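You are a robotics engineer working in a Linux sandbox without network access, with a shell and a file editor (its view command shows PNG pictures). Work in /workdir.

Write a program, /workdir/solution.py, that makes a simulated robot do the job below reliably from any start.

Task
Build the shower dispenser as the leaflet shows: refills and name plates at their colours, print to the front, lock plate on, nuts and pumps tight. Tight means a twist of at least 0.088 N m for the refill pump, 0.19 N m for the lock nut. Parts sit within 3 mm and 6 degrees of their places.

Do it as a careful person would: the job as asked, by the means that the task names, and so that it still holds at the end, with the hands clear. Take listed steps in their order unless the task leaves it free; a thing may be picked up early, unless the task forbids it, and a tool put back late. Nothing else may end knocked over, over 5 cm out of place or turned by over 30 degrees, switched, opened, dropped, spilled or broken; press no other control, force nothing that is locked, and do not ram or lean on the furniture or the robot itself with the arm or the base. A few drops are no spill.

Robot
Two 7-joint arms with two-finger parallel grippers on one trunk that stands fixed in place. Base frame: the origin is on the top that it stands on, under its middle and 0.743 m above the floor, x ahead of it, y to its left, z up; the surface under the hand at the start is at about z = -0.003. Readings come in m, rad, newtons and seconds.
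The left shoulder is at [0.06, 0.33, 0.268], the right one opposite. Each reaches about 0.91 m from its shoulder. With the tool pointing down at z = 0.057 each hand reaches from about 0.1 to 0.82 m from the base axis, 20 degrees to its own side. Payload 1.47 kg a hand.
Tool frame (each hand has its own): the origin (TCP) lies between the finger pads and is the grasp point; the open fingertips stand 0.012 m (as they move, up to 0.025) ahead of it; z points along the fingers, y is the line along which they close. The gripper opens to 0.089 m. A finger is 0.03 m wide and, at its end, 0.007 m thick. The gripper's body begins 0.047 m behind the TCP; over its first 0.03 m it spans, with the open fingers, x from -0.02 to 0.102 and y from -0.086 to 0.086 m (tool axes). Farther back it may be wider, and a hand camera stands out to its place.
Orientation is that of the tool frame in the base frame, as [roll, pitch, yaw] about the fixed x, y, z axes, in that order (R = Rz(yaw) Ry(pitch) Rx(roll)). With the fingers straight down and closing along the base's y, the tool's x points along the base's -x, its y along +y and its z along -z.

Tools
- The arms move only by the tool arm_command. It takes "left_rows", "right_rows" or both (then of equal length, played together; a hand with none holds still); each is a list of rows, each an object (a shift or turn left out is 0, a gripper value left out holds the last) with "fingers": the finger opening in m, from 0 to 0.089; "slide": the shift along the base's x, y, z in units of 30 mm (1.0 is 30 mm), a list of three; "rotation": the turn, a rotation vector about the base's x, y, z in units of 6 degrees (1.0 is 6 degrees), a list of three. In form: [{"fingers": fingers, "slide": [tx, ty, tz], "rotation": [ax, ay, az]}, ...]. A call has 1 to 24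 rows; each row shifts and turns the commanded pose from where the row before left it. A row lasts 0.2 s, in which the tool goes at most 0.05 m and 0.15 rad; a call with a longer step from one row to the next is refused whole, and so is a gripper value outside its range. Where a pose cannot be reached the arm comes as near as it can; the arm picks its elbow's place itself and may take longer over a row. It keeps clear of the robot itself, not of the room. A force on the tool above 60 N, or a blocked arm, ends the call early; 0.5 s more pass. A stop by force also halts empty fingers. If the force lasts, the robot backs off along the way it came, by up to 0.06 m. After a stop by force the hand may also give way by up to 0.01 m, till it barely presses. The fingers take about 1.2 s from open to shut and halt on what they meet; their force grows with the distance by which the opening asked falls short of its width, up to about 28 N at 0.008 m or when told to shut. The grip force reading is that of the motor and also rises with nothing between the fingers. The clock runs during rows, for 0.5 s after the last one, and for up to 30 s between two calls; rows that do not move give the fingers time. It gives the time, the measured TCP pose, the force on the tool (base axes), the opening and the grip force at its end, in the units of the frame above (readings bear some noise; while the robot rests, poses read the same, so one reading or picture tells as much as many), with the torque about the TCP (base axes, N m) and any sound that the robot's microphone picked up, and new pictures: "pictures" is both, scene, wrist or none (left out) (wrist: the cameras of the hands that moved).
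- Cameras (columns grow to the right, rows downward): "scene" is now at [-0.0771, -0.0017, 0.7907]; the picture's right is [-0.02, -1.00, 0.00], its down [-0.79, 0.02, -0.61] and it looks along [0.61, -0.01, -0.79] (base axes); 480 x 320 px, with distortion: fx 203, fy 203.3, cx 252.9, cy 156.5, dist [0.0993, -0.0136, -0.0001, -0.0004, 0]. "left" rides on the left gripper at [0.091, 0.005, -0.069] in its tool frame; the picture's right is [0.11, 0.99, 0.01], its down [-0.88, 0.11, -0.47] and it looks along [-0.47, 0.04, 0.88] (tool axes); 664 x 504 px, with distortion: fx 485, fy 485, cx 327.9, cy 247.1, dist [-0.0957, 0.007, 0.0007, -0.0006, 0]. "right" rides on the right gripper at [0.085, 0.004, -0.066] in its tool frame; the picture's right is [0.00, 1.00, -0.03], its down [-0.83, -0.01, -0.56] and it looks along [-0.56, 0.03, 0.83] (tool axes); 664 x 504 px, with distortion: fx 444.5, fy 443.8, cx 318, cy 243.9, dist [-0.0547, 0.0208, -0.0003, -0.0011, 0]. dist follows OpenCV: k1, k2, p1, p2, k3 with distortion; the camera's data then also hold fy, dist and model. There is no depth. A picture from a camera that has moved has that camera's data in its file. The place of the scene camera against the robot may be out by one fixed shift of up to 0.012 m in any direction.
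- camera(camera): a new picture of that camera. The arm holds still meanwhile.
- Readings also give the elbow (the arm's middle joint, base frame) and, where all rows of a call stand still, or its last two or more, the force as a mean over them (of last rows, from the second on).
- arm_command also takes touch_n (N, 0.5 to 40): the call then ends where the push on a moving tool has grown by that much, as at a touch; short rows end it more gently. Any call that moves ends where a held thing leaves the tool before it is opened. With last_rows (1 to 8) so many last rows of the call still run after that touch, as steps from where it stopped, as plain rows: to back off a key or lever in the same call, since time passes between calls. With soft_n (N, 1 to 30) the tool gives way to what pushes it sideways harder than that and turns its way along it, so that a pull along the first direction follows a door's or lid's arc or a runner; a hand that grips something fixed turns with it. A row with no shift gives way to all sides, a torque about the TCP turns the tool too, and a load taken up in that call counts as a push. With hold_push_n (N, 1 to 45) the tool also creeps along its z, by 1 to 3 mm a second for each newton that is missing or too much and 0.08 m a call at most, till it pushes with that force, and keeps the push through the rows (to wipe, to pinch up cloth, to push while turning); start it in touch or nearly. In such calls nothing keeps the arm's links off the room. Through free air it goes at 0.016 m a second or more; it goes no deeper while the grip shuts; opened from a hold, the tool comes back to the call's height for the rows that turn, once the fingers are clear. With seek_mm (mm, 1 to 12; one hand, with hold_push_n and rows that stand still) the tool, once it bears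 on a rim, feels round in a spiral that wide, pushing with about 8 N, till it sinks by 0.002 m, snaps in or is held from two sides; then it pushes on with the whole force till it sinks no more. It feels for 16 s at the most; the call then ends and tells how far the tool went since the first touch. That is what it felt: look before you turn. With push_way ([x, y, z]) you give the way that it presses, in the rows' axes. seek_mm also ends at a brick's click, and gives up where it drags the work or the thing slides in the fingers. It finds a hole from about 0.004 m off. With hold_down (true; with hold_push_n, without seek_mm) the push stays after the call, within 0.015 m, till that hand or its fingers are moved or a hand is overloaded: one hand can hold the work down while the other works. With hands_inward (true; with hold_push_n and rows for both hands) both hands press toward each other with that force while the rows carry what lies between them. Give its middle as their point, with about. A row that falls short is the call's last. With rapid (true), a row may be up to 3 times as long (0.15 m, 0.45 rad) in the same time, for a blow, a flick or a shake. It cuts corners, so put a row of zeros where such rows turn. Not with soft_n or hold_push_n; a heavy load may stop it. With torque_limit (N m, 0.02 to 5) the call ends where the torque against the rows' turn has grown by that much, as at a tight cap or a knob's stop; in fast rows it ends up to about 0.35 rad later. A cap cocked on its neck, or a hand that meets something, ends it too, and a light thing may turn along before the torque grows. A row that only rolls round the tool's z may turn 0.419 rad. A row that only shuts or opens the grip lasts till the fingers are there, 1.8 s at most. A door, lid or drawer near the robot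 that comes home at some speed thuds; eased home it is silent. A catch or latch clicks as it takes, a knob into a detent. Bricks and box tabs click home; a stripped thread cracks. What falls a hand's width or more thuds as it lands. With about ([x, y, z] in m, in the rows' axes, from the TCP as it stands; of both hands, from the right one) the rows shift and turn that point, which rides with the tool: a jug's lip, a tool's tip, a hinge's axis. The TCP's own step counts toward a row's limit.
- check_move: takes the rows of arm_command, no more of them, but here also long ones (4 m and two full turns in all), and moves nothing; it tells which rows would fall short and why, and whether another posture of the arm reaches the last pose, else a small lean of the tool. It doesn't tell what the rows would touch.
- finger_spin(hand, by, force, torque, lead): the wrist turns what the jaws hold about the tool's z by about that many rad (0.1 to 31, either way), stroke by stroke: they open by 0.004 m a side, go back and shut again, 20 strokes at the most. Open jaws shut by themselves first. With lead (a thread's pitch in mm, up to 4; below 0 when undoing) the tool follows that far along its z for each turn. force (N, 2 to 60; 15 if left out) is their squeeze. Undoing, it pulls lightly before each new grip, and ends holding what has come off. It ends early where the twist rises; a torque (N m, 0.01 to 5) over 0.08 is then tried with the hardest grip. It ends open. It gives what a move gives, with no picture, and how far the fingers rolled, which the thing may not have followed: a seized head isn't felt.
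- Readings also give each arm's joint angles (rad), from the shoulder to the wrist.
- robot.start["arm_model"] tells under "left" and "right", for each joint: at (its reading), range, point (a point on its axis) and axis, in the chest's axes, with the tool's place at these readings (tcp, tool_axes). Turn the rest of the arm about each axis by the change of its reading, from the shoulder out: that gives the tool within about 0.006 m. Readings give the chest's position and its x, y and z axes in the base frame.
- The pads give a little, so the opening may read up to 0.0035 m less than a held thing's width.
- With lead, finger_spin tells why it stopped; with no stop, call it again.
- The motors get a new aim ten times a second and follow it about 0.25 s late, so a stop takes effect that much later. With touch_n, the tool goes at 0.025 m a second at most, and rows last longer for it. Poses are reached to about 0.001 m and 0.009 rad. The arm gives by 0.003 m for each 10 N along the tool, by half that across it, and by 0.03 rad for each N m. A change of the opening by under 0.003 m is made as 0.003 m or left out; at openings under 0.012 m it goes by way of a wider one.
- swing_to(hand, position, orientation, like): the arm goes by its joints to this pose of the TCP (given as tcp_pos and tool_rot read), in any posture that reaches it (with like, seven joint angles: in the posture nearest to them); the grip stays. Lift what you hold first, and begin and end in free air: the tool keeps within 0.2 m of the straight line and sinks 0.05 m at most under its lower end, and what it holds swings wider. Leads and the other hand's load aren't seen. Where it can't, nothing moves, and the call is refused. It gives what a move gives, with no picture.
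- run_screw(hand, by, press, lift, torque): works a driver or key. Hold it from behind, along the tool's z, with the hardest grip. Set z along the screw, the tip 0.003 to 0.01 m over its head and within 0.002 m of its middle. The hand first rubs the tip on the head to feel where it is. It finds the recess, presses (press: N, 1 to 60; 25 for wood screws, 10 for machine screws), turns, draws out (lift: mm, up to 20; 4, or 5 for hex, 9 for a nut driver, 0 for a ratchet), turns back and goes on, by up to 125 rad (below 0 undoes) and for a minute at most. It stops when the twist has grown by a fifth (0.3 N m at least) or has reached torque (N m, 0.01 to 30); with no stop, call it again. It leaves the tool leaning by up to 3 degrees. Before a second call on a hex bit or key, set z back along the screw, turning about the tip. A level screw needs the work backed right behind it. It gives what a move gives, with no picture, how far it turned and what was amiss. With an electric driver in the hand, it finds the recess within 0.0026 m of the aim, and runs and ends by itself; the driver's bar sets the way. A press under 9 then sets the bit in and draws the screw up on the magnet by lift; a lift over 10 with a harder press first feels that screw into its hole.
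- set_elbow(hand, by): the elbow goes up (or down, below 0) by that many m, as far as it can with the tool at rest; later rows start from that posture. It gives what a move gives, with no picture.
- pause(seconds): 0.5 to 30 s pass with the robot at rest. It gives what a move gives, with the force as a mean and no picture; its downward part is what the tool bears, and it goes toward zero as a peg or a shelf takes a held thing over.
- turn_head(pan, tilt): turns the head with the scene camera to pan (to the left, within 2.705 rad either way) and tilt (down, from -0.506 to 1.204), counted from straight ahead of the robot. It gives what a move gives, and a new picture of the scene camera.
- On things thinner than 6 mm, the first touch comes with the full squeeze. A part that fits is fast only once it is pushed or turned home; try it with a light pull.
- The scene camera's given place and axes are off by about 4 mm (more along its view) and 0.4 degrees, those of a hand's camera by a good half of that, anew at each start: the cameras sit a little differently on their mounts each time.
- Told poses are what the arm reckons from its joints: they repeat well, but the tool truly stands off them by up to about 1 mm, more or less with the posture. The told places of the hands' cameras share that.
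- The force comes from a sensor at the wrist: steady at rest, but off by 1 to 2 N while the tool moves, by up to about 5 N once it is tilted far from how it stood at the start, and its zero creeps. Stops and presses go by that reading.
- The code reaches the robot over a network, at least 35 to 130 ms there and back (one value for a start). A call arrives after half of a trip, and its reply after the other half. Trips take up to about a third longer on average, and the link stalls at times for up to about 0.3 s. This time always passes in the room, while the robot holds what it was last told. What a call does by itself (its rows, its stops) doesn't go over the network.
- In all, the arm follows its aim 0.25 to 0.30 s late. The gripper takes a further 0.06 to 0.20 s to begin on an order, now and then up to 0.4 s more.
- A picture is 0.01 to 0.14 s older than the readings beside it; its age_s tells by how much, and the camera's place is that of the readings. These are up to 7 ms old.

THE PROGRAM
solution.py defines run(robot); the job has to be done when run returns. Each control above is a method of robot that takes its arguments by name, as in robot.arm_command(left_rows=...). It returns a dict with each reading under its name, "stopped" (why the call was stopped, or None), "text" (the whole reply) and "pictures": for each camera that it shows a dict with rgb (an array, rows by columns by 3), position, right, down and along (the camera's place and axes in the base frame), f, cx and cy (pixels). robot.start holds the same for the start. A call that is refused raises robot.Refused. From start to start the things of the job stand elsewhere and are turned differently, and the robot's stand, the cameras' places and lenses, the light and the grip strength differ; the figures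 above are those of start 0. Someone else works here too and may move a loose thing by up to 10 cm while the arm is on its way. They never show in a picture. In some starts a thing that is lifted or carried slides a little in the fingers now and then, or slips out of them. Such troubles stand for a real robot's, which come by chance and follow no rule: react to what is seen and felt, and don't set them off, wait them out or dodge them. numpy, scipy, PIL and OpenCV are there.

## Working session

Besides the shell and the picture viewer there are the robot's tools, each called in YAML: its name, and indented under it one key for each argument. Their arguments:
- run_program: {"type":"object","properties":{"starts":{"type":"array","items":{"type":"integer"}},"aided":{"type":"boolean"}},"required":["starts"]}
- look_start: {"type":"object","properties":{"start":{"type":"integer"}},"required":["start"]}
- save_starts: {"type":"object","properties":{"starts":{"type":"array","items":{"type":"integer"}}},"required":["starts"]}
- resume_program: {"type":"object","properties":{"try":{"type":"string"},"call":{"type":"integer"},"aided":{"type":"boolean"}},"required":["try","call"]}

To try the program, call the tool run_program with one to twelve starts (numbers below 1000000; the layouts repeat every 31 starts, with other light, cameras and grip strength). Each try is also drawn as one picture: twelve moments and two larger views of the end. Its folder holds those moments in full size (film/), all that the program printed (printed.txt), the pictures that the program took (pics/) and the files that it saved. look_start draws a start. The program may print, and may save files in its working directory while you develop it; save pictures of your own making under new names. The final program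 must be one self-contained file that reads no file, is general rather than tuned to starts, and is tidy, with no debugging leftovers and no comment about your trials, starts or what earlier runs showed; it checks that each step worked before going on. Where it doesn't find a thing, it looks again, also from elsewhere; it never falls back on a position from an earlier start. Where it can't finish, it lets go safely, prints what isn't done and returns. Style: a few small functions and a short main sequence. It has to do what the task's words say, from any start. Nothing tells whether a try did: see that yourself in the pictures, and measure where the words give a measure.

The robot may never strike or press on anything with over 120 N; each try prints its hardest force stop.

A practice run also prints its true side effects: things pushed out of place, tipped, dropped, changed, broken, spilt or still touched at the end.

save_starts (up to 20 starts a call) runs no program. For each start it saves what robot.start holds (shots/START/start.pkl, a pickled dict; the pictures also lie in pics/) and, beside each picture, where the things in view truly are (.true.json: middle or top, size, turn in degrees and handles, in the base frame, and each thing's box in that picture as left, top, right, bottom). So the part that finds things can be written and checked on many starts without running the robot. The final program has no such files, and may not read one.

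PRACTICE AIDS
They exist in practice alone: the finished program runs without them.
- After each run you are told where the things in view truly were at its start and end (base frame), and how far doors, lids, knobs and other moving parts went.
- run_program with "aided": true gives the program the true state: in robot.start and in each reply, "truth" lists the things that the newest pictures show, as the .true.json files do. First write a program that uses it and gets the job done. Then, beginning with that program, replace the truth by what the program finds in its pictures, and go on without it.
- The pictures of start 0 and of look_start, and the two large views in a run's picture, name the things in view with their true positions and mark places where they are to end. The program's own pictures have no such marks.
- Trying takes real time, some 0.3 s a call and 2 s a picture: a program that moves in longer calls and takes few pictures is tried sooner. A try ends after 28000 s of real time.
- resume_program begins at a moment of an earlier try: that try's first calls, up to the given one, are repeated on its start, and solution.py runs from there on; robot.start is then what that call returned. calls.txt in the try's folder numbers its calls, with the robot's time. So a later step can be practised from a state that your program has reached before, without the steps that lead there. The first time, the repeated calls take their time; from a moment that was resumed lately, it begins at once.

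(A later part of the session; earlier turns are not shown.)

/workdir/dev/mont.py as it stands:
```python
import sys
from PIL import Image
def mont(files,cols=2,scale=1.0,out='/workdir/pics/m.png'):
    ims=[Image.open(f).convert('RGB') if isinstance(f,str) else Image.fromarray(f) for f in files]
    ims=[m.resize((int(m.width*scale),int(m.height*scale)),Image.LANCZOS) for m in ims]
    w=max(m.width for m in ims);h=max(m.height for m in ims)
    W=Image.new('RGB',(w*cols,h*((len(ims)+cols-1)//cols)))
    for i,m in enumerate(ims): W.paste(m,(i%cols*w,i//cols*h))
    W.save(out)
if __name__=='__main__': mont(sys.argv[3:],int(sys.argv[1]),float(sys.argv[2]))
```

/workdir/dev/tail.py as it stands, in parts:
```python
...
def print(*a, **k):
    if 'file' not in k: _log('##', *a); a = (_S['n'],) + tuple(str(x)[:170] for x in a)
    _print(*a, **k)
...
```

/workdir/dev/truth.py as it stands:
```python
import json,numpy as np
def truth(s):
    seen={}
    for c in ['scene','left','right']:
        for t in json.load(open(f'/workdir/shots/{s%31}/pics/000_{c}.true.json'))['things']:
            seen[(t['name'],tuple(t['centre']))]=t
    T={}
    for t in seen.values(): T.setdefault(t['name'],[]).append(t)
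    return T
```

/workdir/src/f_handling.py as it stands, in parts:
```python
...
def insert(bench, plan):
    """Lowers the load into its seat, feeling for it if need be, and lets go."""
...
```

run_program:
  starts: [33,35,37,39,40,41,43,45]

```text
start 33: the program ran to its end; ended at 1326 s after 692 calls; force stops 0; side effects: none; picture: runs/022_start33/film.png
truly, at the start (base frame, m): dispenser stand middle [0.522, -0.11, 0.064], turned 176.0 degrees; shampoo refill middle [0.38, -0.366, 0.06], turned -144.0 degrees; shampoo plate middle [0.465, -0.278, 0.014], turned -80.0 degrees; conditioner refill middle [0.568, -0.354, 0.06], turned -178.0 degrees; conditioner plate middle [0.387, -0.275, 0.014], turned 95.0 degrees; body wash refill middle [0.497, -0.367, 0.06], turned 43.0 degrees; body wash plate middle [0.554, -0.282, 0.014], turned 110.0 degrees; lock plate middle [0.528, 0.259, 0.012], turned -13.0 degrees; lock nut middle [0.554, 0.196, 0.005], turned -43.0 degrees; lock nut middle [0.473, 0.185, 0.005], turned 140.0 degrees; refill pump middle [0.596, 0.113, 0.049], turned 82.0 degrees; refill pump middle [0.508, 0.125, 0.049], turned 82.0 degrees; refill pump middle [0.42, 0.137, 0.049], turned 82.0 degrees; pump tray middle [0.513, 0.188, 0.03], turned 82.0 degrees; shower dispenser leaflet middle [0.192, 0.032, 0.126], turned 89.0 degrees; bottle tray middle [0.48, -0.32, 0.0], turned 95.0 degrees
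truly, at the end (base frame, m): dispenser stand middle [0.521, -0.111, 0.064], turned 176.0 degrees; shampoo refill middle [0.58, -0.13, 0.07], turned 175.0 degrees; shampoo plate middle [0.584, -0.073, 0.024], turned 176.0 degrees; conditioner refill middle [0.52, -0.125, 0.07], turned 175.0 degrees; conditioner plate middle [0.524, -0.068, 0.024], turned 176.0 degrees; body wash refill middle [0.461, -0.12, 0.07], turned 176.0 degrees; body wash plate middle [0.464, -0.065, 0.024], turned 176.0 degrees; lock plate middle [0.52, -0.125, 0.115], turned -5.0 degrees; lock nut middle [0.417, -0.118, 0.125], turned -113.0 degrees; lock nut middle [0.624, -0.132, 0.125], turned 40.0 degrees; refill pump middle [0.464, -0.122, 0.116], turned 56.0 degrees; refill pump middle [0.524, -0.127, 0.116], turned 60.0 degrees; refill pump middle [0.583, -0.132, 0.116], turned 59.0 degrees; yellow t-shirt middle [0.308, -0.559, 0.025], its own corners (two of the hem, then the upper outer ends) [[0.308, -0.479, -0.006], [0.313, -0.552, -0.006], [0.207, -0.602, -0.006], [0.388, -0.508, -0.006]], the middle of its top edge [0.281, -0.641, -0.002], 20% lying open; bottle tray middle [0.48, -0.32, 0.0], turned 95.0 degrees
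175 Looking again, as the purple name plate is not where it was expected.
261 Looking again, as the purple name plate is not where it was expected.
294 Looking again, as the purple name plate is not where it was expected.
690 The dispenser is built.
692 clock 1325.7 cpu 106

start 35: the program ran to its end; ended at 1253 s after 673 calls; force stops 0; side effects: none; picture: runs/022_start35/film.png
truly, at the start (base frame, m): dispenser stand middle [0.532, -0.08, 0.065], turned -81.0 degrees; shampoo refill middle [0.355, -0.378, 0.061], turned -135.0 degrees; shampoo plate middle [0.433, -0.264, 0.018], turned -100.0 degrees; conditioner refill middle [0.425, -0.358, 0.061], turned -71.0 degrees; conditioner plate middle [0.356, -0.266, 0.018], turned 82.0 degrees; body wash refill middle [0.502, -0.407, 0.061], turned 164.0 degrees; body wash plate middle [0.514, -0.303, 0.018], turned 92.0 degrees; lock plate middle [0.527, 0.278, 0.017], turned 9.0 degrees; lock nut middle [0.564, 0.198, 0.01], turned 116.0 degrees; lock nut middle [0.498, 0.188, 0.01], turned 33.0 degrees; refill pump middle [0.631, 0.164, 0.051], turned 97.0 degrees; refill pump middle [0.548, 0.154, 0.051], turned 89.0 degrees; refill pump middle [0.466, 0.143, 0.051], turned 62.0 degrees; bottle tray middle [0.444, -0.328, 0.006], turned 83.0 degrees; shower dispenser leaflet middle [0.188, 0.012, 0.131], turned 80.0 degrees; yellow t-shirt middle [0.268, -0.544, 0.031], its own corners (two of the hem, then the upper outer ends) [[0.272, -0.465, 0.0], [0.273, -0.538, 0.0], [0.165, -0.582, 0.0], [0.351, -0.499, 0.0]], the middle of its top edge [0.236, -0.625, 0.004], 20% lying open
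truly, at the end (base frame, m): dispenser stand middle [0.532, -0.08, 0.065], turned -81.0 degrees; shampoo refill middle [0.537, -0.023, 0.071], turned -81.0 degrees; shampoo plate middle [0.485, -0.031, 0.028], turned -81.0 degrees; conditioner refill middle [0.545, -0.078, 0.071], turned -81.0 degrees; conditioner plate middle [0.493, -0.087, 0.028], turned -81.0 degrees; body wash refill middle [0.555, -0.133, 0.071], turned -81.0 degrees; body wash plate middle [0.503, -0.141, 0.028], turned -81.0 degrees; lock plate middle [0.545, -0.078, 0.113], turned -81.0 degrees; lock nut middle [0.561, -0.173, 0.122], turned -102.0 degrees; lock nut middle [0.53, 0.018, 0.122], turned 173.0 degrees; refill pump middle [0.534, -0.023, 0.114], turned -97.0 degrees; refill pump middle [0.542, -0.078, 0.114], turned -94.0 degrees; refill pump middle [0.551, -0.133, 0.114], turned -89.0 degrees; yellow t-shirt middle [0.268, -0.544, 0.031], its own corners (two of the hem, then the upper outer ends) [[0.272, -0.465, 0.0], [0.273, -0.538, 0.0], [0.165, -0.582, 0.0], [0.351, -0.499, 0.0]], the middle of its top edge [0.236, -0.625, 0.004], 20% lying open; bottle tray middle [0.444, -0.329, 0.006], turned 83.0 degrees
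288 Looking again, as stopped in row 2 (right hand): the force on the tool changed by as much as was asked; the commanded pose now lies on the row's line, as far along as the
671 The dispenser is built.
673 clock 1253.3 cpu 73

start 37: the program ran to its end; ended at 90 s after 54 calls; force stops 0; side effects: none; picture: runs/022_start37/film.png
truly, at the start (base frame, m): dispenser stand middle [0.515, 0.0, 0.062], turned 30.0 degrees; shampoo refill middle [0.503, -0.249, 0.059], turned -56.0 degrees; shampoo plate middle [0.413, -0.174, 0.017], turned -98.0 degrees; conditioner refill middle [0.582, -0.257, 0.059], turned 122.0 degrees; conditioner plate middle [0.496, -0.18, 0.017], turned -102.0 degrees; body wash refill middle [0.425, -0.275, 0.059], turned 135.0 degrees; body wash plate middle [0.572, -0.168, 0.017], turned 82.0 degrees; lock plate middle [0.564, 0.355, 0.016], turned -9.0 degrees; lock nut middle [0.594, 0.259, 0.009], turned 156.0 degrees; lock nut middle [0.496, 0.28, 0.009], turned -42.0 degrees; refill pump middle [0.636, 0.227, 0.049], turned 85.0 degrees; refill pump middle [0.556, 0.234, 0.049], turned 85.0 degrees; refill pump middle [0.477, 0.241, 0.049], turned 85.0 degrees; shower dispenser leaflet middle [0.222, -0.008, 0.131], turned 94.0 degrees; pump tray middle [0.558, 0.29, 0.031], turned 85.0 degrees; bottle tray middle [0.505, -0.222, 0.005], turned 87.0 degrees
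truly, at the end (base frame, m): dispenser stand middle [0.515, 0.0, 0.062], turned 30.0 degrees; shampoo refill middle [0.503, -0.249, 0.059], turned -56.0 degrees; shampoo plate middle [0.413, -0.174, 0.017], turned -98.0 degrees; conditioner refill middle [0.582, -0.257, 0.059], turned 122.0 degrees; conditioner plate middle [0.496, -0.18, 0.017], turned -102.0 degrees; body wash refill middle [0.425, -0.275, 0.059], turned 135.0 degrees; body wash plate middle [0.572, -0.168, 0.017], turned 82.0 degrees; lock plate middle [0.564, 0.355, 0.016], turned -9.0 degrees; lock nut middle [0.594, 0.259, 0.009], turned 156.0 degrees; lock nut middle [0.496, 0.28, 0.009], turned -42.0 degrees; refill pump middle [0.636, 0.227, 0.049], turned 85.0 degrees; refill pump middle [0.556, 0.234, 0.049], turned 85.0 degrees; refill pump middle [0.477, 0.241, 0.049], turned 85.0 degrees; pump tray middle [0.558, 0.29, 0.031], turned 85.0 degrees; bottle tray middle [0.505, -0.222, 0.005], turned 87.0 degrees; shower dispenser leaflet middle [0.222, -0.008, 0.131], turned 94.0 degrees
54 Once more, as it found no way there; nothing moved.
54 Once more, as the right arm fell short.
54 Stopped, as the right arm fell short. Not fitted: all parts.
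Traceback (most recent call last):
  File "solution.py", line 1096, in run
    try: _run(_Spy(robot))
         ~~~~^^^^^^^^^^^^^
  File "solution.py", line 1017, in run
    bench.park(arm)
    ~~~~~~~~~~^^^^^
  File "solution.py", line 608, in park
    self.fly(arm, arm.home)
    ~~~~~~~~^^^^^^^^^^^^^^^
  File "solution.py", line 602, in fly
    arm.move(*self.way_up(arm, arm.aim, arm.load)[1:], start)
    ~~~~~~~~^^^^^^^^^^^^^^^^^^^^^^^^^^^^^^^^^^^^^^^^^^^^^^^^^
  File "solution.py", line 518, in move
    raise Setback(stopped or f'the {self.name} arm fell short')
<run_path>.Setback: the right arm fell short

54 clock 89.7 cpu 14

start 39: the program ran to its end; ended at 1354 s after 666 calls; force stops 0; side effects: none; picture: runs/022_start39/film.png
truly, at the start (base frame, m): dispenser stand middle [0.544, -0.003, 0.061], turned -169.0 degrees; shampoo refill middle [0.4, -0.304, 0.057], turned 98.0 degrees; shampoo plate middle [0.59, -0.185, 0.013], turned 90.0 degrees; conditioner refill middle [0.584, -0.304, 0.057], turned -174.0 degrees; conditioner plate middle [0.4, -0.193, 0.013], turned 101.0 degrees; body wash refill middle [0.517, -0.279, 0.057], turned 154.0 degrees; body wash plate middle [0.487, -0.181, 0.013], turned 95.0 degrees; lock plate middle [0.47, 0.353, 0.011], turned -172.0 degrees; lock nut middle [0.489, 0.297, 0.004], turned 136.0 degrees; lock nut middle [0.413, 0.298, 0.004], turned -159.0 degrees; refill pump middle [0.551, 0.22, 0.046], turned 89.0 degrees; refill pump middle [0.465, 0.222, 0.046], turned 89.0 degrees; refill pump middle [0.38, 0.224, 0.046], turned 89.0 degrees; bottle tray middle [0.504, -0.235, -0.001], turned 90.0 degrees; pump tray middle [0.463, 0.282, 0.028], turned 89.0 degrees; shower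 dispenser leaflet middle [0.183, -0.009, 0.125], turned 89.0 degrees
truly, at the end (base frame, m): dispenser stand middle [0.543, -0.003, 0.061], turned -169.0 degrees; shampoo refill middle [0.602, -0.007, 0.067], turned -169.0 degrees; shampoo plate middle [0.592, 0.047, 0.023], turned -169.0 degrees; conditioner refill middle [0.546, -0.017, 0.067], turned -171.0 degrees; conditioner plate middle [0.536, 0.036, 0.023], turned -170.0 degrees; body wash refill middle [0.49, -0.027, 0.067], turned -170.0 degrees; body wash plate middle [0.48, 0.026, 0.023], turned -170.0 degrees; lock plate middle [0.545, -0.017, 0.109], turned 10.0 degrees; lock nut middle [0.448, -0.035, 0.12], turned -22.0 degrees; refill pump middle [0.487, -0.025, 0.11], turned -126.0 degrees; refill pump middle [0.543, -0.015, 0.11], turned -126.0 degrees; refill pump middle [0.599, -0.005, 0.11], turned -126.0 degrees; yellow t-shirt middle [0.326, -0.463, 0.024], its own corners (two of the hem, then the upper outer ends) [[0.318, -0.384, -0.006], [0.329, -0.456, -0.006], [0.229, -0.516, -0.007], [0.4, -0.406, -0.007]], the middle of its top edge [0.306, -0.548, -0.003], 20% lying open; pump tray middle [0.463, 0.282, 0.028], turned 89.0 degrees
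216 Once more, as the orange name plate does not go into its seat.
226 Once more, as the orange name plate does not go into its seat.
236 Looking again, as the orange name plate does not go into its seat.
664 The dispenser is built.
666 clock 1354.4 cpu 79

start 40: the program ran to its end; ended at 1104 s after 593 calls; force stops 0; side effects: none; picture: runs/022_start40/film.png
truly, at the start (base frame, m): dispenser stand middle [0.507, 0.045, 0.06], turned 164.0 degrees; shampoo refill middle [0.524, -0.233, 0.056], turned 83.0 degrees; shampoo plate middle [0.533, -0.129, 0.014], turned 85.0 degrees; conditioner refill middle [0.463, -0.203, 0.056], turned -12.0 degrees; conditioner plate middle [0.428, -0.147, 0.014], turned 81.0 degrees; body wash refill middle [0.593, -0.223, 0.056], turned -51.0 degrees; body wash plate middle [0.593, -0.129, 0.014], turned -89.0 degrees; lock plate middle [0.559, 0.402, 0.013], turned 150.0 degrees; lock nut middle [0.579, 0.302, 0.006], turned -85.0 degrees; lock nut middle [0.503, 0.364, 0.006], turned -118.0 degrees; refill pump middle [0.58, 0.252, 0.046], turned 64.0 degrees; refill pump middle [0.488, 0.273, 0.042], turned 81.0 degrees; refill pump middle [0.435, 0.323, 0.046], turned 64.0 degrees; pump tray middle [0.529, 0.34, 0.028], turned 64.0 degrees; bottle tray middle [0.522, -0.176, 0.002], turned 90.0 degrees; shower dispenser leaflet middle [0.209, 0.026, 0.128], turned 81.0 degrees
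truly, at the end (base frame, m): dispenser stand middle [0.506, 0.043, 0.06], turned 164.0 degrees; shampoo refill middle [0.554, 0.015, 0.065], turned 163.0 degrees; conditioner refill middle [0.503, 0.03, 0.065], turned 163.0 degrees; body wash refill middle [0.451, 0.046, 0.065], turned 163.0 degrees; body wash plate middle [0.465, 0.095, 0.024], turned 164.0 degrees; lock plate middle [0.502, 0.03, 0.106], turned -16.0 degrees; lock nut middle [0.412, 0.056, 0.115], turned 135.0 degrees; lock nut middle [0.593, 0.005, 0.115], turned -141.0 degrees; refill pump middle [0.453, 0.049, 0.107], turned 155.0 degrees; refill pump middle [0.505, 0.033, 0.107], turned 152.0 degrees; refill pump middle [0.556, 0.018, 0.107], turned 154.0 degrees; yellow t-shirt middle [0.306, -0.395, 0.027], its own corners (two of the hem, then the upper outer ends) [[0.31, -0.316, -0.003], [0.311, -0.388, -0.004], [0.203, -0.434, -0.004], [0.388, -0.348, -0.004]], the middle of its top edge [0.276, -0.476, 0.0], 20% lying open; pump tray middle [0.529, 0.34, 0.028], turned 64.0 degrees
591 The dispenser is built.
593 clock 1104.4 cpu 60

start 41: the program ran to its end; ended at 1015 s after 517 calls; force stops 0; side effects: none; picture: runs/022_start41/film.png
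truly, at the start (base frame, m): dispenser stand middle [0.541, -0.001, 0.068], turned 54.0 degrees; shampoo refill middle [0.371, -0.279, 0.064], turned 66.0 degrees; shampoo plate middle [0.445, -0.192, 0.018], turned 84.0 degrees; conditioner refill middle [0.433, -0.303, 0.064], turned -126.0 degrees; conditioner plate middle [0.533, -0.201, 0.018], turned -90.0 degrees; body wash refill middle [0.553, -0.305, 0.064], turned -7.0 degrees; body wash plate middle [0.383, -0.181, 0.018], turned -92.0 degrees; lock plate middle [0.472, 0.349, 0.016], turned -160.0 degrees; lock nut middle [0.533, 0.267, 0.009], turned -172.0 degrees; lock nut middle [0.451, 0.243, 0.009], turned -122.0 degrees; refill pump middle [0.606, 0.25, 0.053], turned 117.0 degrees; refill pump middle [0.522, 0.222, 0.053], turned 94.0 degrees; refill pump middle [0.437, 0.194, 0.053], turned 141.0 degrees; shower dispenser leaflet middle [0.19, 0.072, 0.13], turned 86.0 degrees; bottle tray middle [0.451, -0.251, 0.004], turned 85.0 degrees; pump tray middle [0.499, 0.28, 0.033], turned 108.0 degrees
truly, at the end (base frame, m): dispenser stand middle [0.541, -0.001, 0.068], turned 54.0 degrees; shampoo refill middle [0.495, -0.04, 0.074], turned 55.0 degrees; shampoo plate middle [0.541, -0.075, 0.028], turned 54.0 degrees; conditioner refill middle [0.53, 0.008, 0.074], turned 54.0 degrees; body wash refill middle [0.565, 0.056, 0.074], turned 54.0 degrees; body wash plate middle [0.61, 0.023, 0.028], turned 54.0 degrees; lock plate middle [0.53, 0.006, 0.118], turned -126.0 degrees; lock nut middle [0.533, 0.267, 0.009], turned -172.0 degrees; lock nut middle [0.469, -0.077, 0.129], turned -104.0 degrees; refill pump middle [0.606, 0.25, 0.053], turned 117.0 degrees; refill pump middle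 [0.523, 0.222, 0.053], turned 94.0 degrees; refill pump middle [0.437, 0.194, 0.053], turned 139.0 degrees; yellow t-shirt middle [0.269, -0.472, 0.029], its own corners (two of the hem, then the upper outer ends) [[0.269, -0.393, -0.002], [0.273, -0.465, -0.002], [0.167, -0.514, -0.002], [0.349, -0.422, -0.002]], the middle of its top edge [0.241, -0.554, 0.002], 20% lying open; bottle tray middle [0.451, -0.251, 0.004], turned 85.0 degrees; shower dispenser leaflet middle [0.19, 0.072, 0.13], turned 86.0 degrees; pump tray middle [0.499, 0.28, 0.033], turned 108.0 degrees
295 Looking again, as stopped in row 2 (left hand): the force on the tool changed by as much as was asked; the commanded pose now lies on the row's line, as far along as the 
401 Looking again, as stopped in row 6 (left hand): the force on the tool changed by as much as was asked; the commanded pose now lies on the row's line, as far along as the 
432 Looking again, as stopped in row 6 (left hand): the force on the tool changed by as much as was asked; the commanded pose now lies on the row's line, as far along as the 
463 Looking again, as stopped in row 6 (left hand): the force on the tool changed by as much as was asked; the commanded pose now lies on the row's line, as far along as the 
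494 Looking again, as stopped in row 6 (left hand): the force on the tool changed by as much as was asked; the commanded pose now lies on the row's line, as far along as the 
516 Stopped, as a nut could not be fitted. Not fitted: brass nut, pump, pump, pump.
517 clock 1014.7 cpu 101

start 43: the program ran to its end; ended at 28 s after 17 calls; force stops 0; side effects: none; picture: runs/022_start43/film.png
truly, at the start (base frame, m): dispenser stand middle [0.478, -0.11, 0.055], turned -33.0 degrees; shampoo refill middle [0.583, -0.366, 0.051], turned 131.0 degrees; shampoo plate middle [0.413, -0.25, 0.01], turned -101.0 degrees; conditioner refill middle [0.47, -0.382, 0.051], turned 16.0 degrees; conditioner plate middle [0.519, -0.272, 0.01], turned 78.0 degrees; body wash refill middle [0.394, -0.349, 0.051], turned -126.0 degrees; body wash plate middle [0.569, -0.282, 0.01], turned 90.0 degrees; lock plate middle [0.519, 0.258, 0.009], turned 9.0 degrees; lock nut middle [0.539, 0.186, 0.002], turned 133.0 degrees; lock nut middle [0.47, 0.2, 0.002], turned 68.0 degrees; refill pump middle [0.612, 0.14, 0.041], turned 93.0 degrees; refill pump middle [0.533, 0.136, 0.041], turned 93.0 degrees; refill pump middle [0.454, 0.132, 0.041], turned 93.0 degrees; bottle tray middle [0.496, -0.324, -0.002], turned 77.0 degrees; shower dispenser leaflet middle [0.203, 0.037, 0.124], turned 93.0 degrees; pump tray middle [0.527, 0.192, 0.024], turned 93.0 degrees
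truly, at the end (base frame, m): dispenser stand middle [0.478, -0.11, 0.055], turned -33.0 degrees; shampoo refill middle [0.583, -0.366, 0.051], turned 131.0 degrees; shampoo plate middle [0.413, -0.25, 0.01], turned -101.0 degrees; conditioner refill middle [0.47, -0.382, 0.051], turned 16.0 degrees; conditioner plate middle [0.519, -0.272, 0.01], turned 78.0 degrees; body wash refill middle [0.394, -0.349, 0.051], turned -126.0 degrees; body wash plate middle [0.569, -0.282, 0.01], turned 90.0 degrees; lock plate middle [0.519, 0.258, 0.009], turned 9.0 degrees; lock nut middle [0.539, 0.186, 0.002], turned 133.0 degrees; lock nut middle [0.47, 0.2, 0.002], turned 68.0 degrees; refill pump middle [0.612, 0.14, 0.041], turned 93.0 degrees; refill pump middle [0.533, 0.136, 0.041], turned 93.0 degrees; refill pump middle [0.454, 0.132, 0.041], turned 93.0 degrees; shower dispenser leaflet middle [0.203, 0.037, 0.124], turned 93.0 degrees; pump tray middle [0.527, 0.192, 0.024], turned 93.0 degrees; yellow t-shirt middle [0.341, -0.561, 0.023], its own corners (two of the hem, then the upper outer ends) [[0.337, -0.482, -0.007], [0.345, -0.554, -0.007], [0.242, -0.61, -0.008], [0.418, -0.507, -0.008]], the middle of its top edge [0.318, -0.645, -0.004], 20% lying open
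17 Once more, as it found no way there; nothing moved.
17 Once more, as the left arm fell short.
17 Stopped, as the left arm fell short. Not fitted: all parts.
Traceback (most recent call last):
  File "solution.py", line 1096, in run
    try: _run(_Spy(robot))
         ~~~~^^^^^^^^^^^^^
  File "solution.py", line 1017, in run
    bench.park(arm)
    ~~~~~~~~~~^^^^^
  File "solution.py", line 608, in park
    self.fly(arm, arm.home)
    ~~~~~~~~^^^^^^^^^^^^^^^
  File "solution.py", line 602, in fly
    arm.move(*self.way_up(arm, arm.aim, arm.load)[1:], start)
    ~~~~~~~~^^^^^^^^^^^^^^^^^^^^^^^^^^^^^^^^^^^^^^^^^^^^^^^^^
  File "solution.py", line 518, in move
    raise Setback(stopped or f'the {self.name} arm fell short')
<run_path>.Setback: the left arm fell short

17 clock 28.1 cpu 5

start 45: the program ran to its end; ended at 519 s after 268 calls; force stops 0; side effects: none; picture: runs/022_start45/film.png
truly, at the start (base frame, m): dispenser stand middle [0.543, 0.017, 0.065], turned -21.0 degrees; shampoo refill middle [0.441, -0.302, 0.061], turned 43.0 degrees; shampoo plate middle [0.541, -0.19, 0.015], turned 87.0 degrees; conditioner refill middle [0.628, -0.289, 0.061], turned 12.0 degrees; conditioner plate middle [0.608, -0.19, 0.015], turned -85.0 degrees; body wash refill middle [0.55, -0.274, 0.061], turned -101.0 degrees; body wash plate middle [0.426, -0.194, 0.015], turned -85.0 degrees; lock plate middle [0.479, 0.339, 0.014], turned 171.0 degrees; lock nut middle [0.497, 0.274, 0.006], turned -10.0 degrees; lock nut middle [0.401, 0.271, 0.006], turned -151.0 degrees; refill pump middle [0.569, 0.21, 0.05], turned 91.0 degrees; refill pump middle [0.48, 0.208, 0.05], turned 82.0 degrees; refill pump middle [0.391, 0.208, 0.05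], turned 132.0 degrees; bottle tray middle [0.533, -0.233, 0.002], turned 95.0 degrees; pump tray middle [0.476, 0.271, 0.031], turned 91.0 degrees; shower dispenser leaflet middle [0.19, 0.006, 0.127], turned 89.0 degrees
truly, at the end (base frame, m): dispenser stand middle [0.542, 0.019, 0.065], turned -21.0 degrees; shampoo refill middle [0.386, -0.017, 0.018], turned -16.0 degrees; shampoo plate middle [0.541, -0.19, 0.015], turned 87.0 degrees; conditioner refill middle [0.548, 0.033, 0.072], turned -22.0 degrees; conditioner plate middle [0.608, -0.19, 0.015], turned -85.0 degrees; body wash refill middle [0.604, 0.01, 0.072], turned -22.0 degrees; body wash plate middle [0.426, -0.194, 0.015], turned -85.0 degrees; lock plate middle [0.479, 0.339, 0.014], turned 171.0 degrees; lock nut middle [0.497, 0.274, 0.006], turned -10.0 degrees; lock nut middle [0.401, 0.271, 0.006], turned -151.0 degrees; refill pump middle [0.569, 0.21, 0.05], turned 91.0 degrees; refill pump middle [0.48, 0.208, 0.05], turned 82.0 degrees; refill pump middle [0.391, 0.208, 0.05], turned 132.0 degrees; yellow t-shirt middle [0.372, -0.492, 0.026], its own corners (two of the hem, then the upper outer ends) [[0.361, -0.413, -0.004], [0.376, -0.484, -0.004], [0.278, -0.549, -0.005], [0.444, -0.431, -0.005]], the middle of its top edge [0.357, -0.577, -0.001], 20% lying open; pump tray middle [0.476, 0.271, 0.031], turned 91.0 degrees
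104 Once more, as the orange refill does not go into its seat.
109 Once more, as the orange refill has left the fingers.
112 Looking again, as the orange refill has left the fingers.
186 Looking again, as no orange refill is to be seen.
207 Looking again, as no orange refill is to be seen.
227 Looking again, as no orange refill is to be seen.
247 Looking again, as no orange refill is to be seen.
267 Stopped, as a refill could not be fitted. Not fitted: orange refill, purple name plate, orange name plate, teal name plate, lock plate, brass nut, brass nut, pump, pump, 
268 clock 519.1 cpu 139
```

```bash
cd /workdir; cat > dev/lg.sh <<'E'
#!/bin/sh
awk -v a=$2 -v b=$3 '$1>=a && $1<=b' /workdir/runs/$(echo $1 | sed 's/_/_start/')/log.txt | sed -e 's/<install<do_step//; s/<fetch<install//; s/<install//; s/<do_step//; s/stopped in row \([0-9]*\) ([a-z]* hand): /STOP\1 /; s/the force on the tool changed.*/touch/; s/the torque grew.*/torque/; s/it sank and bears.*/sank/; s/np.float64//g; s/  */ /g; s/\[ /[/g' | cut -c1-${4:-170}
E
chmod +x dev/lg.sh; dev/lg.sh 022_45 88 113 220; echo; dev/lg.sh 022_43 11 15 330;  dev/lg.sh 022_37 50 52 330
```

```text
88 158 FIT inspect orange refill 0.59 [441.5 -302.1 -0.4] [46.1 0. ] d [0.7 -0.2 -0.4] [0. 0. 5.6]
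88 158 PLAN ('right', 'orange refill', array([0., 0.]), [(array([12. , 71.9]), '0.7'), (array([12. , 71.9]), '-1.1')]) dt0.1
89 160 swing<fly<travel r [440.7 -301.9 219.7] y46.3 F [0.0, 0.3, 0.0] T 0.0 w88.8 [0.1 -0.3 -0.1 2.4 -0. 1.1 -0.7] 
90 162 grip<pick<fetch r [440.9 -301.9 219.7] y46.3 F [0.0, 0.3, -0.3] T -0.01 w72.1 
91 165 move<descend<pick r [441.3 -301.6 158.7] y46.3 F [-0.1, 0.4, -0.3] T 0.01 w72.1 
93 166 FIT pick orange refill 0.62 [441.1 -302.4 -0.4] [42.9 0. ] d [-0.4 -0.3 0. ] [0. 0. -3.1]
94 169 move<pick<fetch r [440.7 -302.2 97.5] y42.8 F [-0.3, 0.4, 0.1] T 0.0 w72.1 
95 171 grip<pick<fetch r [440.8 -302. 97.7] y42.8 F [-1.1, 0.2, 0.4] T 0.0 w48.3 
96 173 move<fly<travel r [440.9 -302.4 293.3] y42.8 F [-0.2, 0.3, -3.4] T 0.0 w48.3 
97 176 swing<fly<travel r [492.5 51.6 292.2] y-21.1 F [-0.1, 0.2, -3.3] T 0.0 w48.3 [0.7 0.4 0. 1.4 -0. 1.4 1.1] 
99 177 FIT see_load<take_aim<insert orange refill 0.52 [493.4 51.7 195.4] [-21. 0.2] d [0.7 0. 0. ] [-0. -0.1 0. ]
99 177 FIT see_load<take_aim<insert orange refill 0.74 [492.8 51.8 192.9] [-21. 0.3] d [0.1 0.1 -2.5] [-0.1 -0.2 0. ]
99 177 FIT take_aim<insert stand 0.85 [547.1 30.2 -4.9] [-21. 0.] d [-1.1 -0.1 0. ] [0. 0. 0.1]
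100 184 move<descend<insert r [491.7 51. 142.3] y-21.0 F [0.0, 0.6, -3.0] T -0.01 w48.3 
102 185 FIT see_load<take_aim<insert orange refill 0.86 [491.9 51.2 42.3] [-21. 0.4] d [-0.1 0.3 -0. ] [-0.1 -0.1 0. ]
102 185 FIT see_load<take_aim<insert orange refill 0.85 [492.1 51.2 42.1] [-21. 0.6] d [0. 0.2 -0.2] [-0.1 -0.3 0. ]
102 185 FIT take_aim<insert stand 0.87 [547.3 30.8 -4.9] [-21. 0.] d [0.2 0.6 0. ] [0. 0. -0.]
103 187 insert r [493.3 51.8 138.1] y-21.1 F [-0.1, -0.5, 3.5] T -0.02 w33.5 STOP4 touch
104 204 insert r [492.6 53.7 138.5] y-21.1 F [1.7, -3.1, 6.0] T 0.12 w25.1 
104 204 TEXT ['the right tool went since the first touch: [-0.0005, 0.0016, 0.0001]']
104 204 ## Once more, as the orange refill does not go into its seat.
105 206 move<fly<travel r [489.7 55.2 292.9] y-21.1 F [-0.2, 0.4, -3.3] T -0.01 w25.1 
106 207 swing<fly<travel r [492.4 51.9 296. ] y-21.1 F [0.3, 0.3, -3.2] T 0.0 w25.1 [0.7 0.4 0.1 1.4 -0. 1.4 1.1] 
107 208 move<fly<travel r [492.3 52. 295.7] y-21.1 F [0.4, 0.3, -3.1] T 0.0 w25.1 
109 208 ## Once more, as the orange refill has left the fingers.
110 209 swing<fly<travel r [492.3 52. 295.7] y-21.1 F [0.3, 0.3, -3.2] T 0.0 w25.1 [0.7 0.4 0.1 1.4 -0. 1.4 1.1] 
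112 210 ## Looking again, as the orange refill has left the fingers.
113 213 swing<fly<travel r [441.5 -302.1 295.2] y42.8 F [0.0, 0.4, -3.3] T 0.0 w25.1 [0.1 -0.3 -0. 2.2 -0. 1.3 -0.7] 

11 24 swing<fly<travel l [437.4 -73.1 340.2] y-34.0 F [0.2, -0.1, -0.1] T 0.0 w88.9 [0.8 0.3 0. 1.4 -0. 1.5 0.2] 
14 27 swing<fly<travel l [436.8 73.7 340.2] y34.4 F [0.0, -0.1, -0.1] T 0.0 w88.9 [0.7 -0.1 -0.1 1.8 -0. 1.4 1.2] 
51 88 swing<fly<travel r [616.3 70.1 219.3] y29.7 F [0.3, -0.2, -0.3] T 0.01 w88.7 [0.6 0.9 0. 0.7 -0. 1.5 0.1] 
```

```bash
cd /workdir; python3 dev/rv.py 022_45 $(dev/lg.sh 022_45 88 113 | grep FIT | awk '{print $1}' | uniq | head -4) 022_33 175 261 294 022_41 $(dev/lg.sh 022_41 398 401 | grep FIT | awk '{print "v"$1}' | uniq | tail -1) 022_39 214 224
```

```text
(no output)
```

View /workdir/pics/m.png

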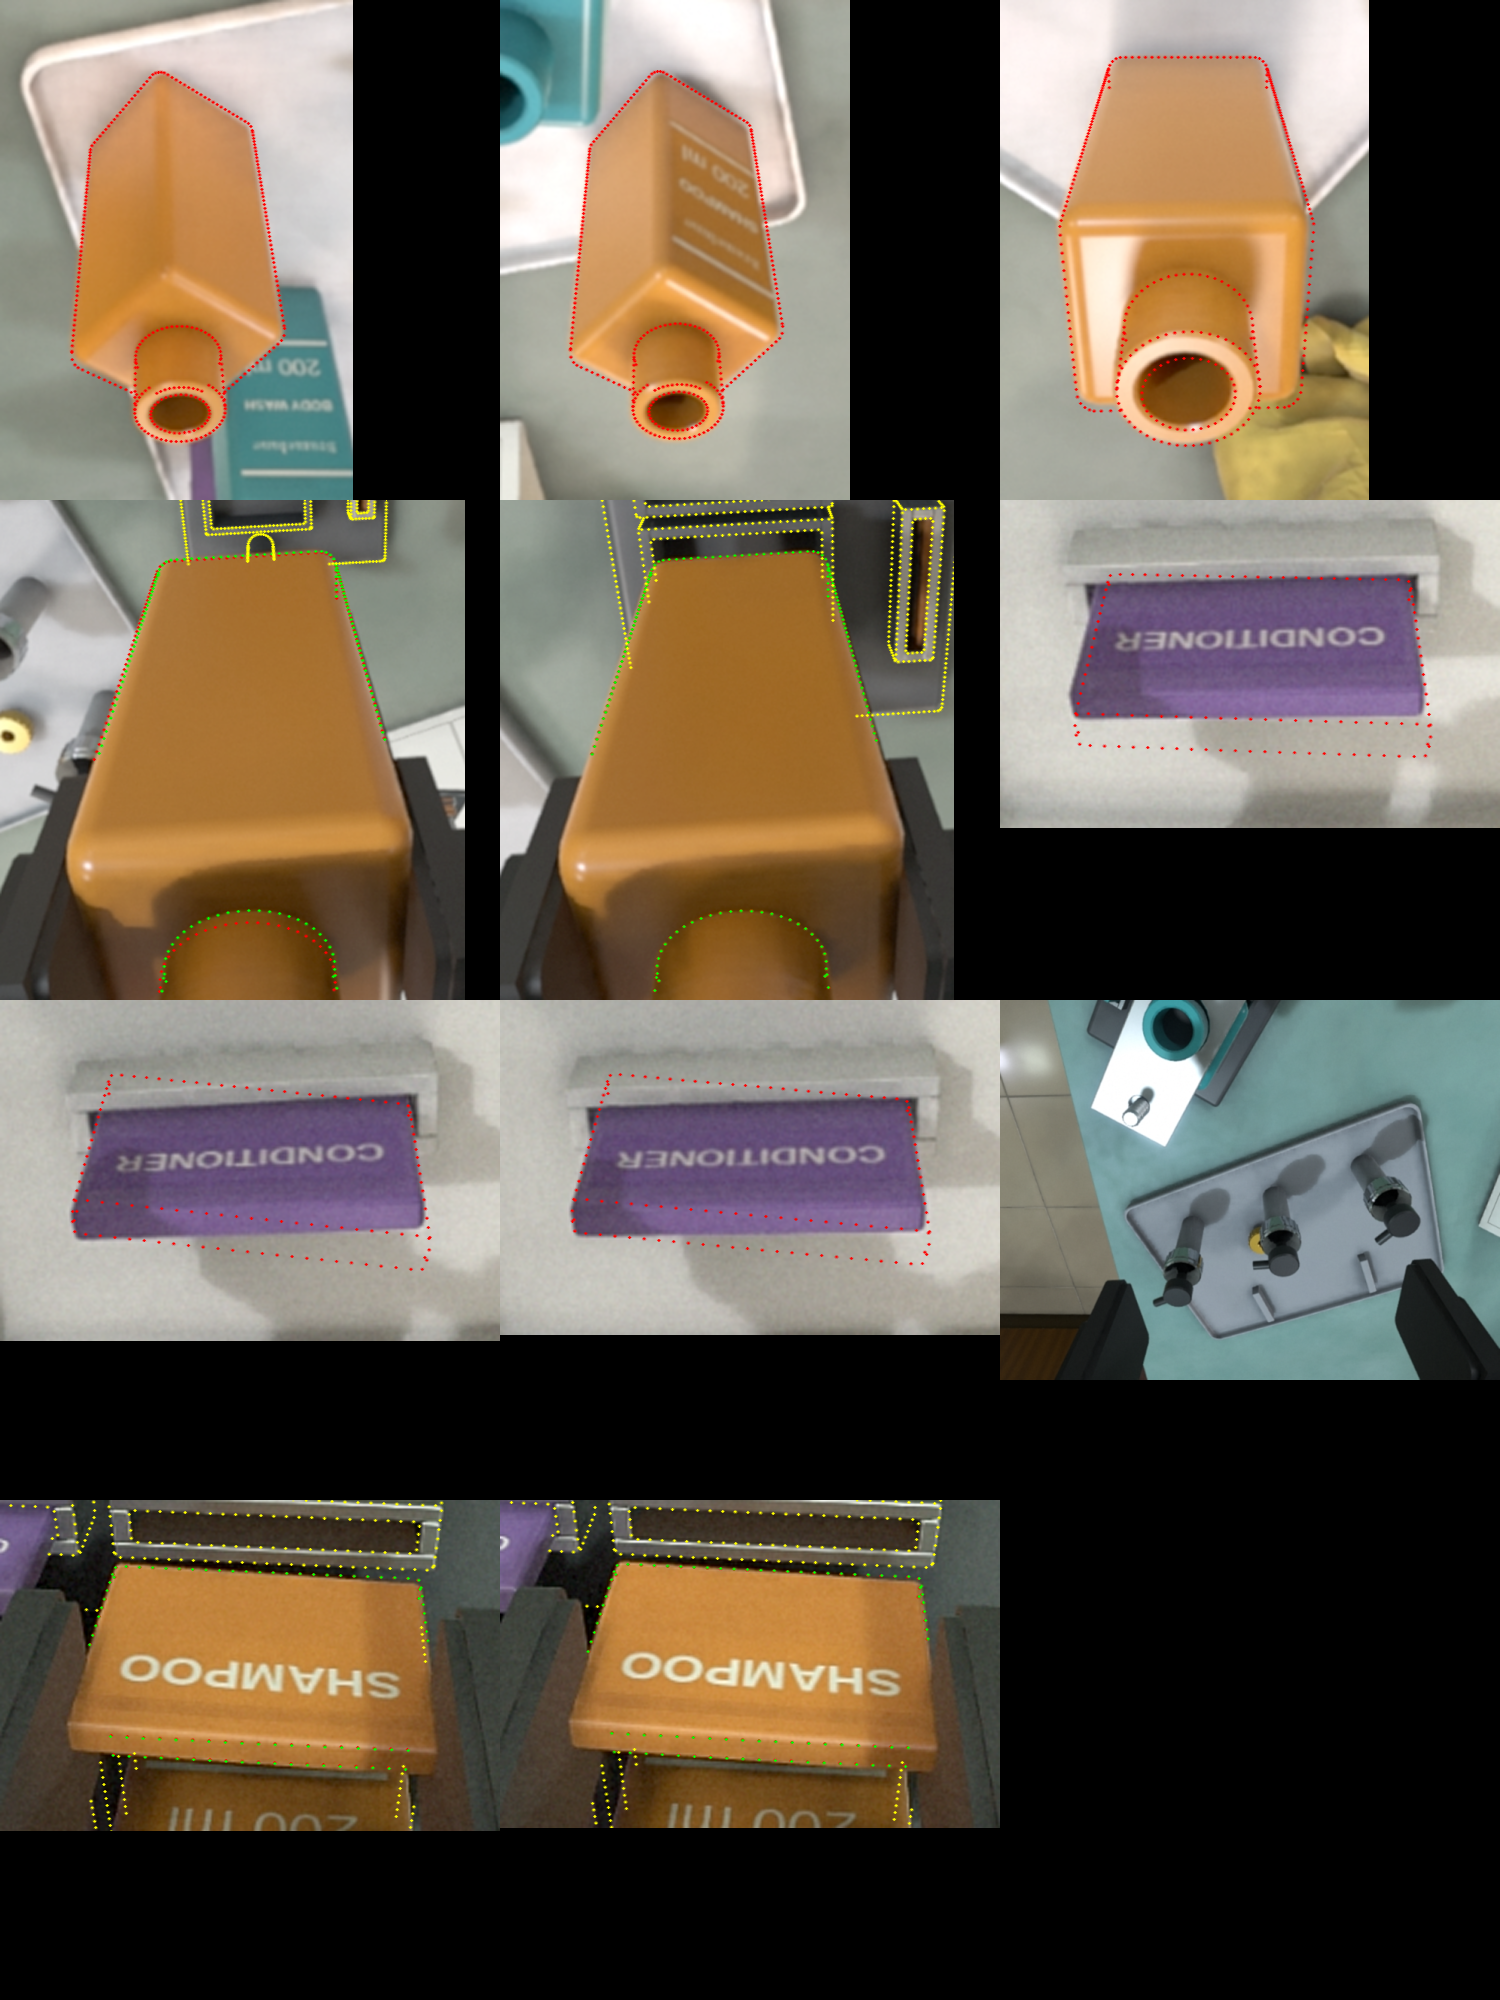

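```bash
cd /workdir; grep -h REFUSED runs/022*/log.txt | sed 's/np.float64//g; s/\(\.[0-9][0-9][0-9]\)[0-9]*/\1/g'; dev/lg.sh 022_41 288 295;  dev/lg.sh 022_41 398 401; dev/lg.sh 022_35 282 288; echo; dev/lg.sh 022_33 167 167; dev/lg.sh 022_39 198 207 | grep -E 'FIT|grip'; python3 - <<'E'
import sys; sys.path.insert(0,'dev')
from truth import *
np.set_printoptions(precision=1,suppress=True,linewidth=200)
for s in range(31):
    T=truth(s);st=T['dispenser stand'][0];k=st['size'][0]/.222
    g=lambda n:np.array(T[n][0]['size'])*1000/k
    print(s,'%.3f'%k,g('dispenser stand')[1:],g('shampoo refill')[1:],g('lock plate'),[ (T[n][0]['tilt']) for n in T if 'plate' in n and 'lock' not in n],g('refill pump')[2:],[t['tilt'] for t in T['refill pump']])
E
```

```text
54 90 REFUSED swing_to {'hand': 'right', 'position': [(0.390), (0.213), (0.22)], 'orientation': [(3.141), (0.350), (2.089)], 'like': [(1.132), 0.2, 0, 1.8, 0, 1, (-0.956)]} it found no way there; nothing moved
17 28 REFUSED swing_to {'hand': 'left', 'position': [(0.340), (-0.241), (0.22)], 'orientation': [(-3.141), (0.350), (-2.149)], 'like': [(1.221), 0.2, 0, 1.8, 0, 1, (-0.927)]} it found no way there; nothing moved
289 540 FIT inspect brass nut 0.73 [451.6 243.5 2.1] [-0.2 0. ] d [-0. -0. 0.3] [0. 0. -0.2]
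289 540 PLAN ('left', 'brass nut', array([-67.5, 0. ]), [(array([4.3, 51.6]), '-1.0'), (array([12. , 51.6]), '1.0')]) dt0.5
290 542 swing<fly<travel l [451.9 244.7 220.5] y-67.5 F [0.4, 0.6, 0.2] T -0.01 w88.8 [0.3 -0.2 -0.1 2.3 -0. 1.1 -1. ] 
291 544 grip<pick<fetch l [451.4 243.7 220.5] y-67.6 F [0.1, 0.3, 0.5] T 0.0 w52.0 
292 551 move<descend<pick l [451.7 243.4 52.1] y-67.6 F [0.1, 0.4, 0.5] T 0.0 w52.0 
294 552 FIT pick brass nut 0.64 [450.9 243.5 2.1] [-0.2 0. ] d [-0.7 -0.1 0. ] [0. 0. 0.]
295 554 move<pick<fetch l [450.6 243.5 50.3] y-67.6 F [0.1, 0.2, 0.4] T 0.0 w52.0 STOP2 touch
295 554 ## Looking again, as STOP2 touch
295 554 FREED
398 787 FIT inspect brass nut 0.73 [532.9 268.1 2.4] [0.2 0. ] d [-0.3 0.7 0.5] [0. 0. 0.2]
398 787 PLAN ('left', 'brass nut', array([-67.5, 0. ]), [(array([4.3, 51.6]), '-1.0'), (array([12. , 51.6]), '1.0')]) dt0.3
399 789 swing<fly<travel l [533. 267.5 219.8] y-67.4 F [-0.2, -0.1, 0.4] T -0.01 w88.8 [0.2 0. -0.1 2. 0. 1.1 -1. ] 
400 792 grip<pick<fetch l [533.1 268.4 219.6] y-67.4 F [-0.1, 0.0, 0.4] T -0.01 w51.5 
401 799 move<descend<pick l [533.1 267.7 53.5] y-67.4 F [-0.2, 0.2, 0.9] T 0.0 w51.5 STOP6 touch
401 799 ## Looking again, as STOP6 touch
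401 799 FREED
282 526 swing<fly<park l [290.1 370.6 380.3] y45.8 F [0.0, 0.0, 0.1] T 0.0 w88.9 [-0.2 -0.8 0. 2.3 0. 1.7 0.6] 
283 530 swing<fly<travel r [497.5 189. 219.9] y-179.6 F [-0.3, 1.0, 0.7] T 0.0 w46.9 [0.9 0.9 0. 0.8 -0. 1.5 -2.3] 
284 531 grip<pick<fetch r [497.5 188.9 219.9] y-179.7 F [-0.6, 0.7, 0.6] T 0.0 w49.9 
285 538 move<descend<pick r [497.3 188.5 53.7] y-179.6 F [-0.2, 0.5, 0.9] T 0.0 w49.9 
287 539 FIT pick brass nut 0.67 [497.3 188.5 5. ] [0.3 0. ] d [-0.2 -0.3 -0. ] [0. 0. 0.]
288 541 move<pick<fetch r [497.1 188.5 48.6] y-179.6 F [0.1, 0.9, 1.7] T 0.0 w49.9 STOP2 touch
288 541 ## Looking again, as STOP2 touch
288 541 FREED

200 366 FIT inspect orange name plate 0.67 [589.7 -184.3 -3.3] [89.9 0. ] d [0.3 0.5 -0.6] [0. 0. -0.7]
202 369 grip<pick<fetch r [589.9 -185.3 220.7] y0.1 F [0.2, -0.9, 0.1] T -0.02 w68.1 
205 377 FIT pick orange name plate 0.52 [588.8 -184.7 -3.3] [92.5 0. ] d [-0.9 -0.4 0. ] [0. 0. 2.6]
207 381 grip<pick<fetch r [588.8 -184.9 40.3] y2.4 F [0.2, -0.6, -0.1] T -0.02 w44.4 
0 1.000 [108. 134.] [ 45. 118.] [220.  39.   5.] [0, 0, 0] [89.] [0, 0, 0]
1 1.032 [107.6 133.8] [ 45.6 117.3] [220.1  38.8   4.8] [0, 0, 0] [89.2] [0, 0, 0]
2 1.063 [108.2 133.6] [ 45.2 118.5] [220.1  39.5   4.7] [0, 0, 0] [89.4] [0, 0, 0]
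3 0.946 [107.8 134.3] [ 45.5 118.4] [220.9  39.1   5.3] [0, 0, 0] [89.9] [0, 0, 0]
4 0.995 [107.5 133.6] [ 45.2 117.5] [220.   39.2   5. ] [0, 0, 0] [89.4] [0, 0, 0]
5 0.964 [107.9 133.8] [ 45.6 118.3] [219.9  39.4   5.2] [0, 0, 0] [89.2] [0, 0, 0]
6 0.950 [108.4 133.6] [ 45.2 117.8] [219.9  38.9   5.3] [0, 0, 0] [89.4] [0, 0, 0]
7 1.050 [107.7 133.4] [ 44.8 117.2] [220.1  39.1   4.8] [0, 0, 0] [89.6] [0, 0, 0]
8 1.023 [108.6 134. ] [ 45.  118.3] [220.   39.1   4.9] [0, 0, 0] [89.] [0, 0, 0]
9 0.968 [107.4 133.2] [ 45.4 117.7] [219.9  39.2   5.2] [0, 0, 0] [88.8] [0, 1, 0]
10 1.063 [108.2 133.6] [ 45.2 117.6] [220.1  39.5   4.7] [0, 0, 0] [89.4] [0, 0, 0]
11 1.063 [108.2 133.6] [ 45.2 117.6] [220.1  39.5   4.7] [0, 0, 0] [89.4] [0, 0, 0]
12 0.950 [108.4 133.6] [ 45.2 117.8] [219.9  38.9   5.3] [0, 0, 0] [89.4] [0, 0, 0]
13 1.041 [107.6 133.6] [ 45.2 118.2] [220.1  39.4   4.8] [0, 0, 0] [89.4] [2, 0, 0]
14 1.063 [108.2 133.6] [ 45.2 118.5] [220.1  39.5   4.7] [0, 0, 0] [89.4] [0, 0, 0]
15 1.063 [108.2 133.6] [ 45.2 118.5] [220.1  39.5   4.7] [0, 0, 0] [89.4] [0, 0, 0]
16 0.946 [107.8 133.2] [ 45.5 117.3] [219.9  39.1   5.3] [0, 0, 0] [88.8] [0, 1, 0]
17 1.063 [108.2 133.6] [ 45.2 118.5] [220.1  39.5   4.7] [0, 0, 0] [89.4] [0, 0, 0]
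18 0.946 [107.8 134.3] [ 45.5 118.4] [220.9  39.1   5.3] [0, 0, 0] [89.9] [0, 0, 0]
19 1.036 [108.1 133.2] [ 45.4 117.8] [220.1  39.6   4.8] [0, 0, 0] [89.8] [0, 0, 0]
20 1.009 [108.  133.8] [ 45.6 117.9] [220.   39.6   5. ] [0, 0, 0] [89.2] [0, 0, 0]
21 0.977 [107.4 133. ] [ 45.  117.6] [220.   38.9   5.1] [0, 0, 0] [89.] [0, 0, 0]
22 0.946 [107.8 133.2] [ 45.5 118.4] [219.9  39.1   5.3] [0, 0, 0] [89.9] [0, 0, 0]
23 1.063 [108.2 133.6] [ 45.2 117.6] [219.2  39.5   4.7] [0, 0, 0] [89.4] [0, 0, 0]
24 1.059 [108.6 134.1] [ 45.3 118.1] [220.1  39.7   4.7] [0, 0, 0] [89.7] [0, 0, 0]
25 1.014 [107.5 133.2] [ 45.4 117.4] [220.   39.5   4.9] [0, 0, 0] [88.8] [0, 0, 0]
26 1.032 [107.6 133.8] [ 45.6 117.3] [220.1  38.8   4.8] [0, 0, 0] [89.2] [0, 0, 0]
27 1.041 [107.6 133.6] [ 45.2 118.2] [220.1  39.4   4.8] [0, 0, 0] [89.4] [0, 0, 0]
28 0.959 [107.4 133.4] [ 44.8 117.8] [219.9  39.6   5.2] [0, 0, 0] [89.6] [0, 0, 0]
29 0.964 [107.9 133.8] [ 45.6 118.3] [219.9  39.4   5.2] [0, 0, 0] [89.2] [0, 0, 0]
30 1.063 [108.2 133.6] [ 45.2 118.5] [220.1  39.5   4.7] [0, 0, 0] [89.4] [0, 0, 0]
```

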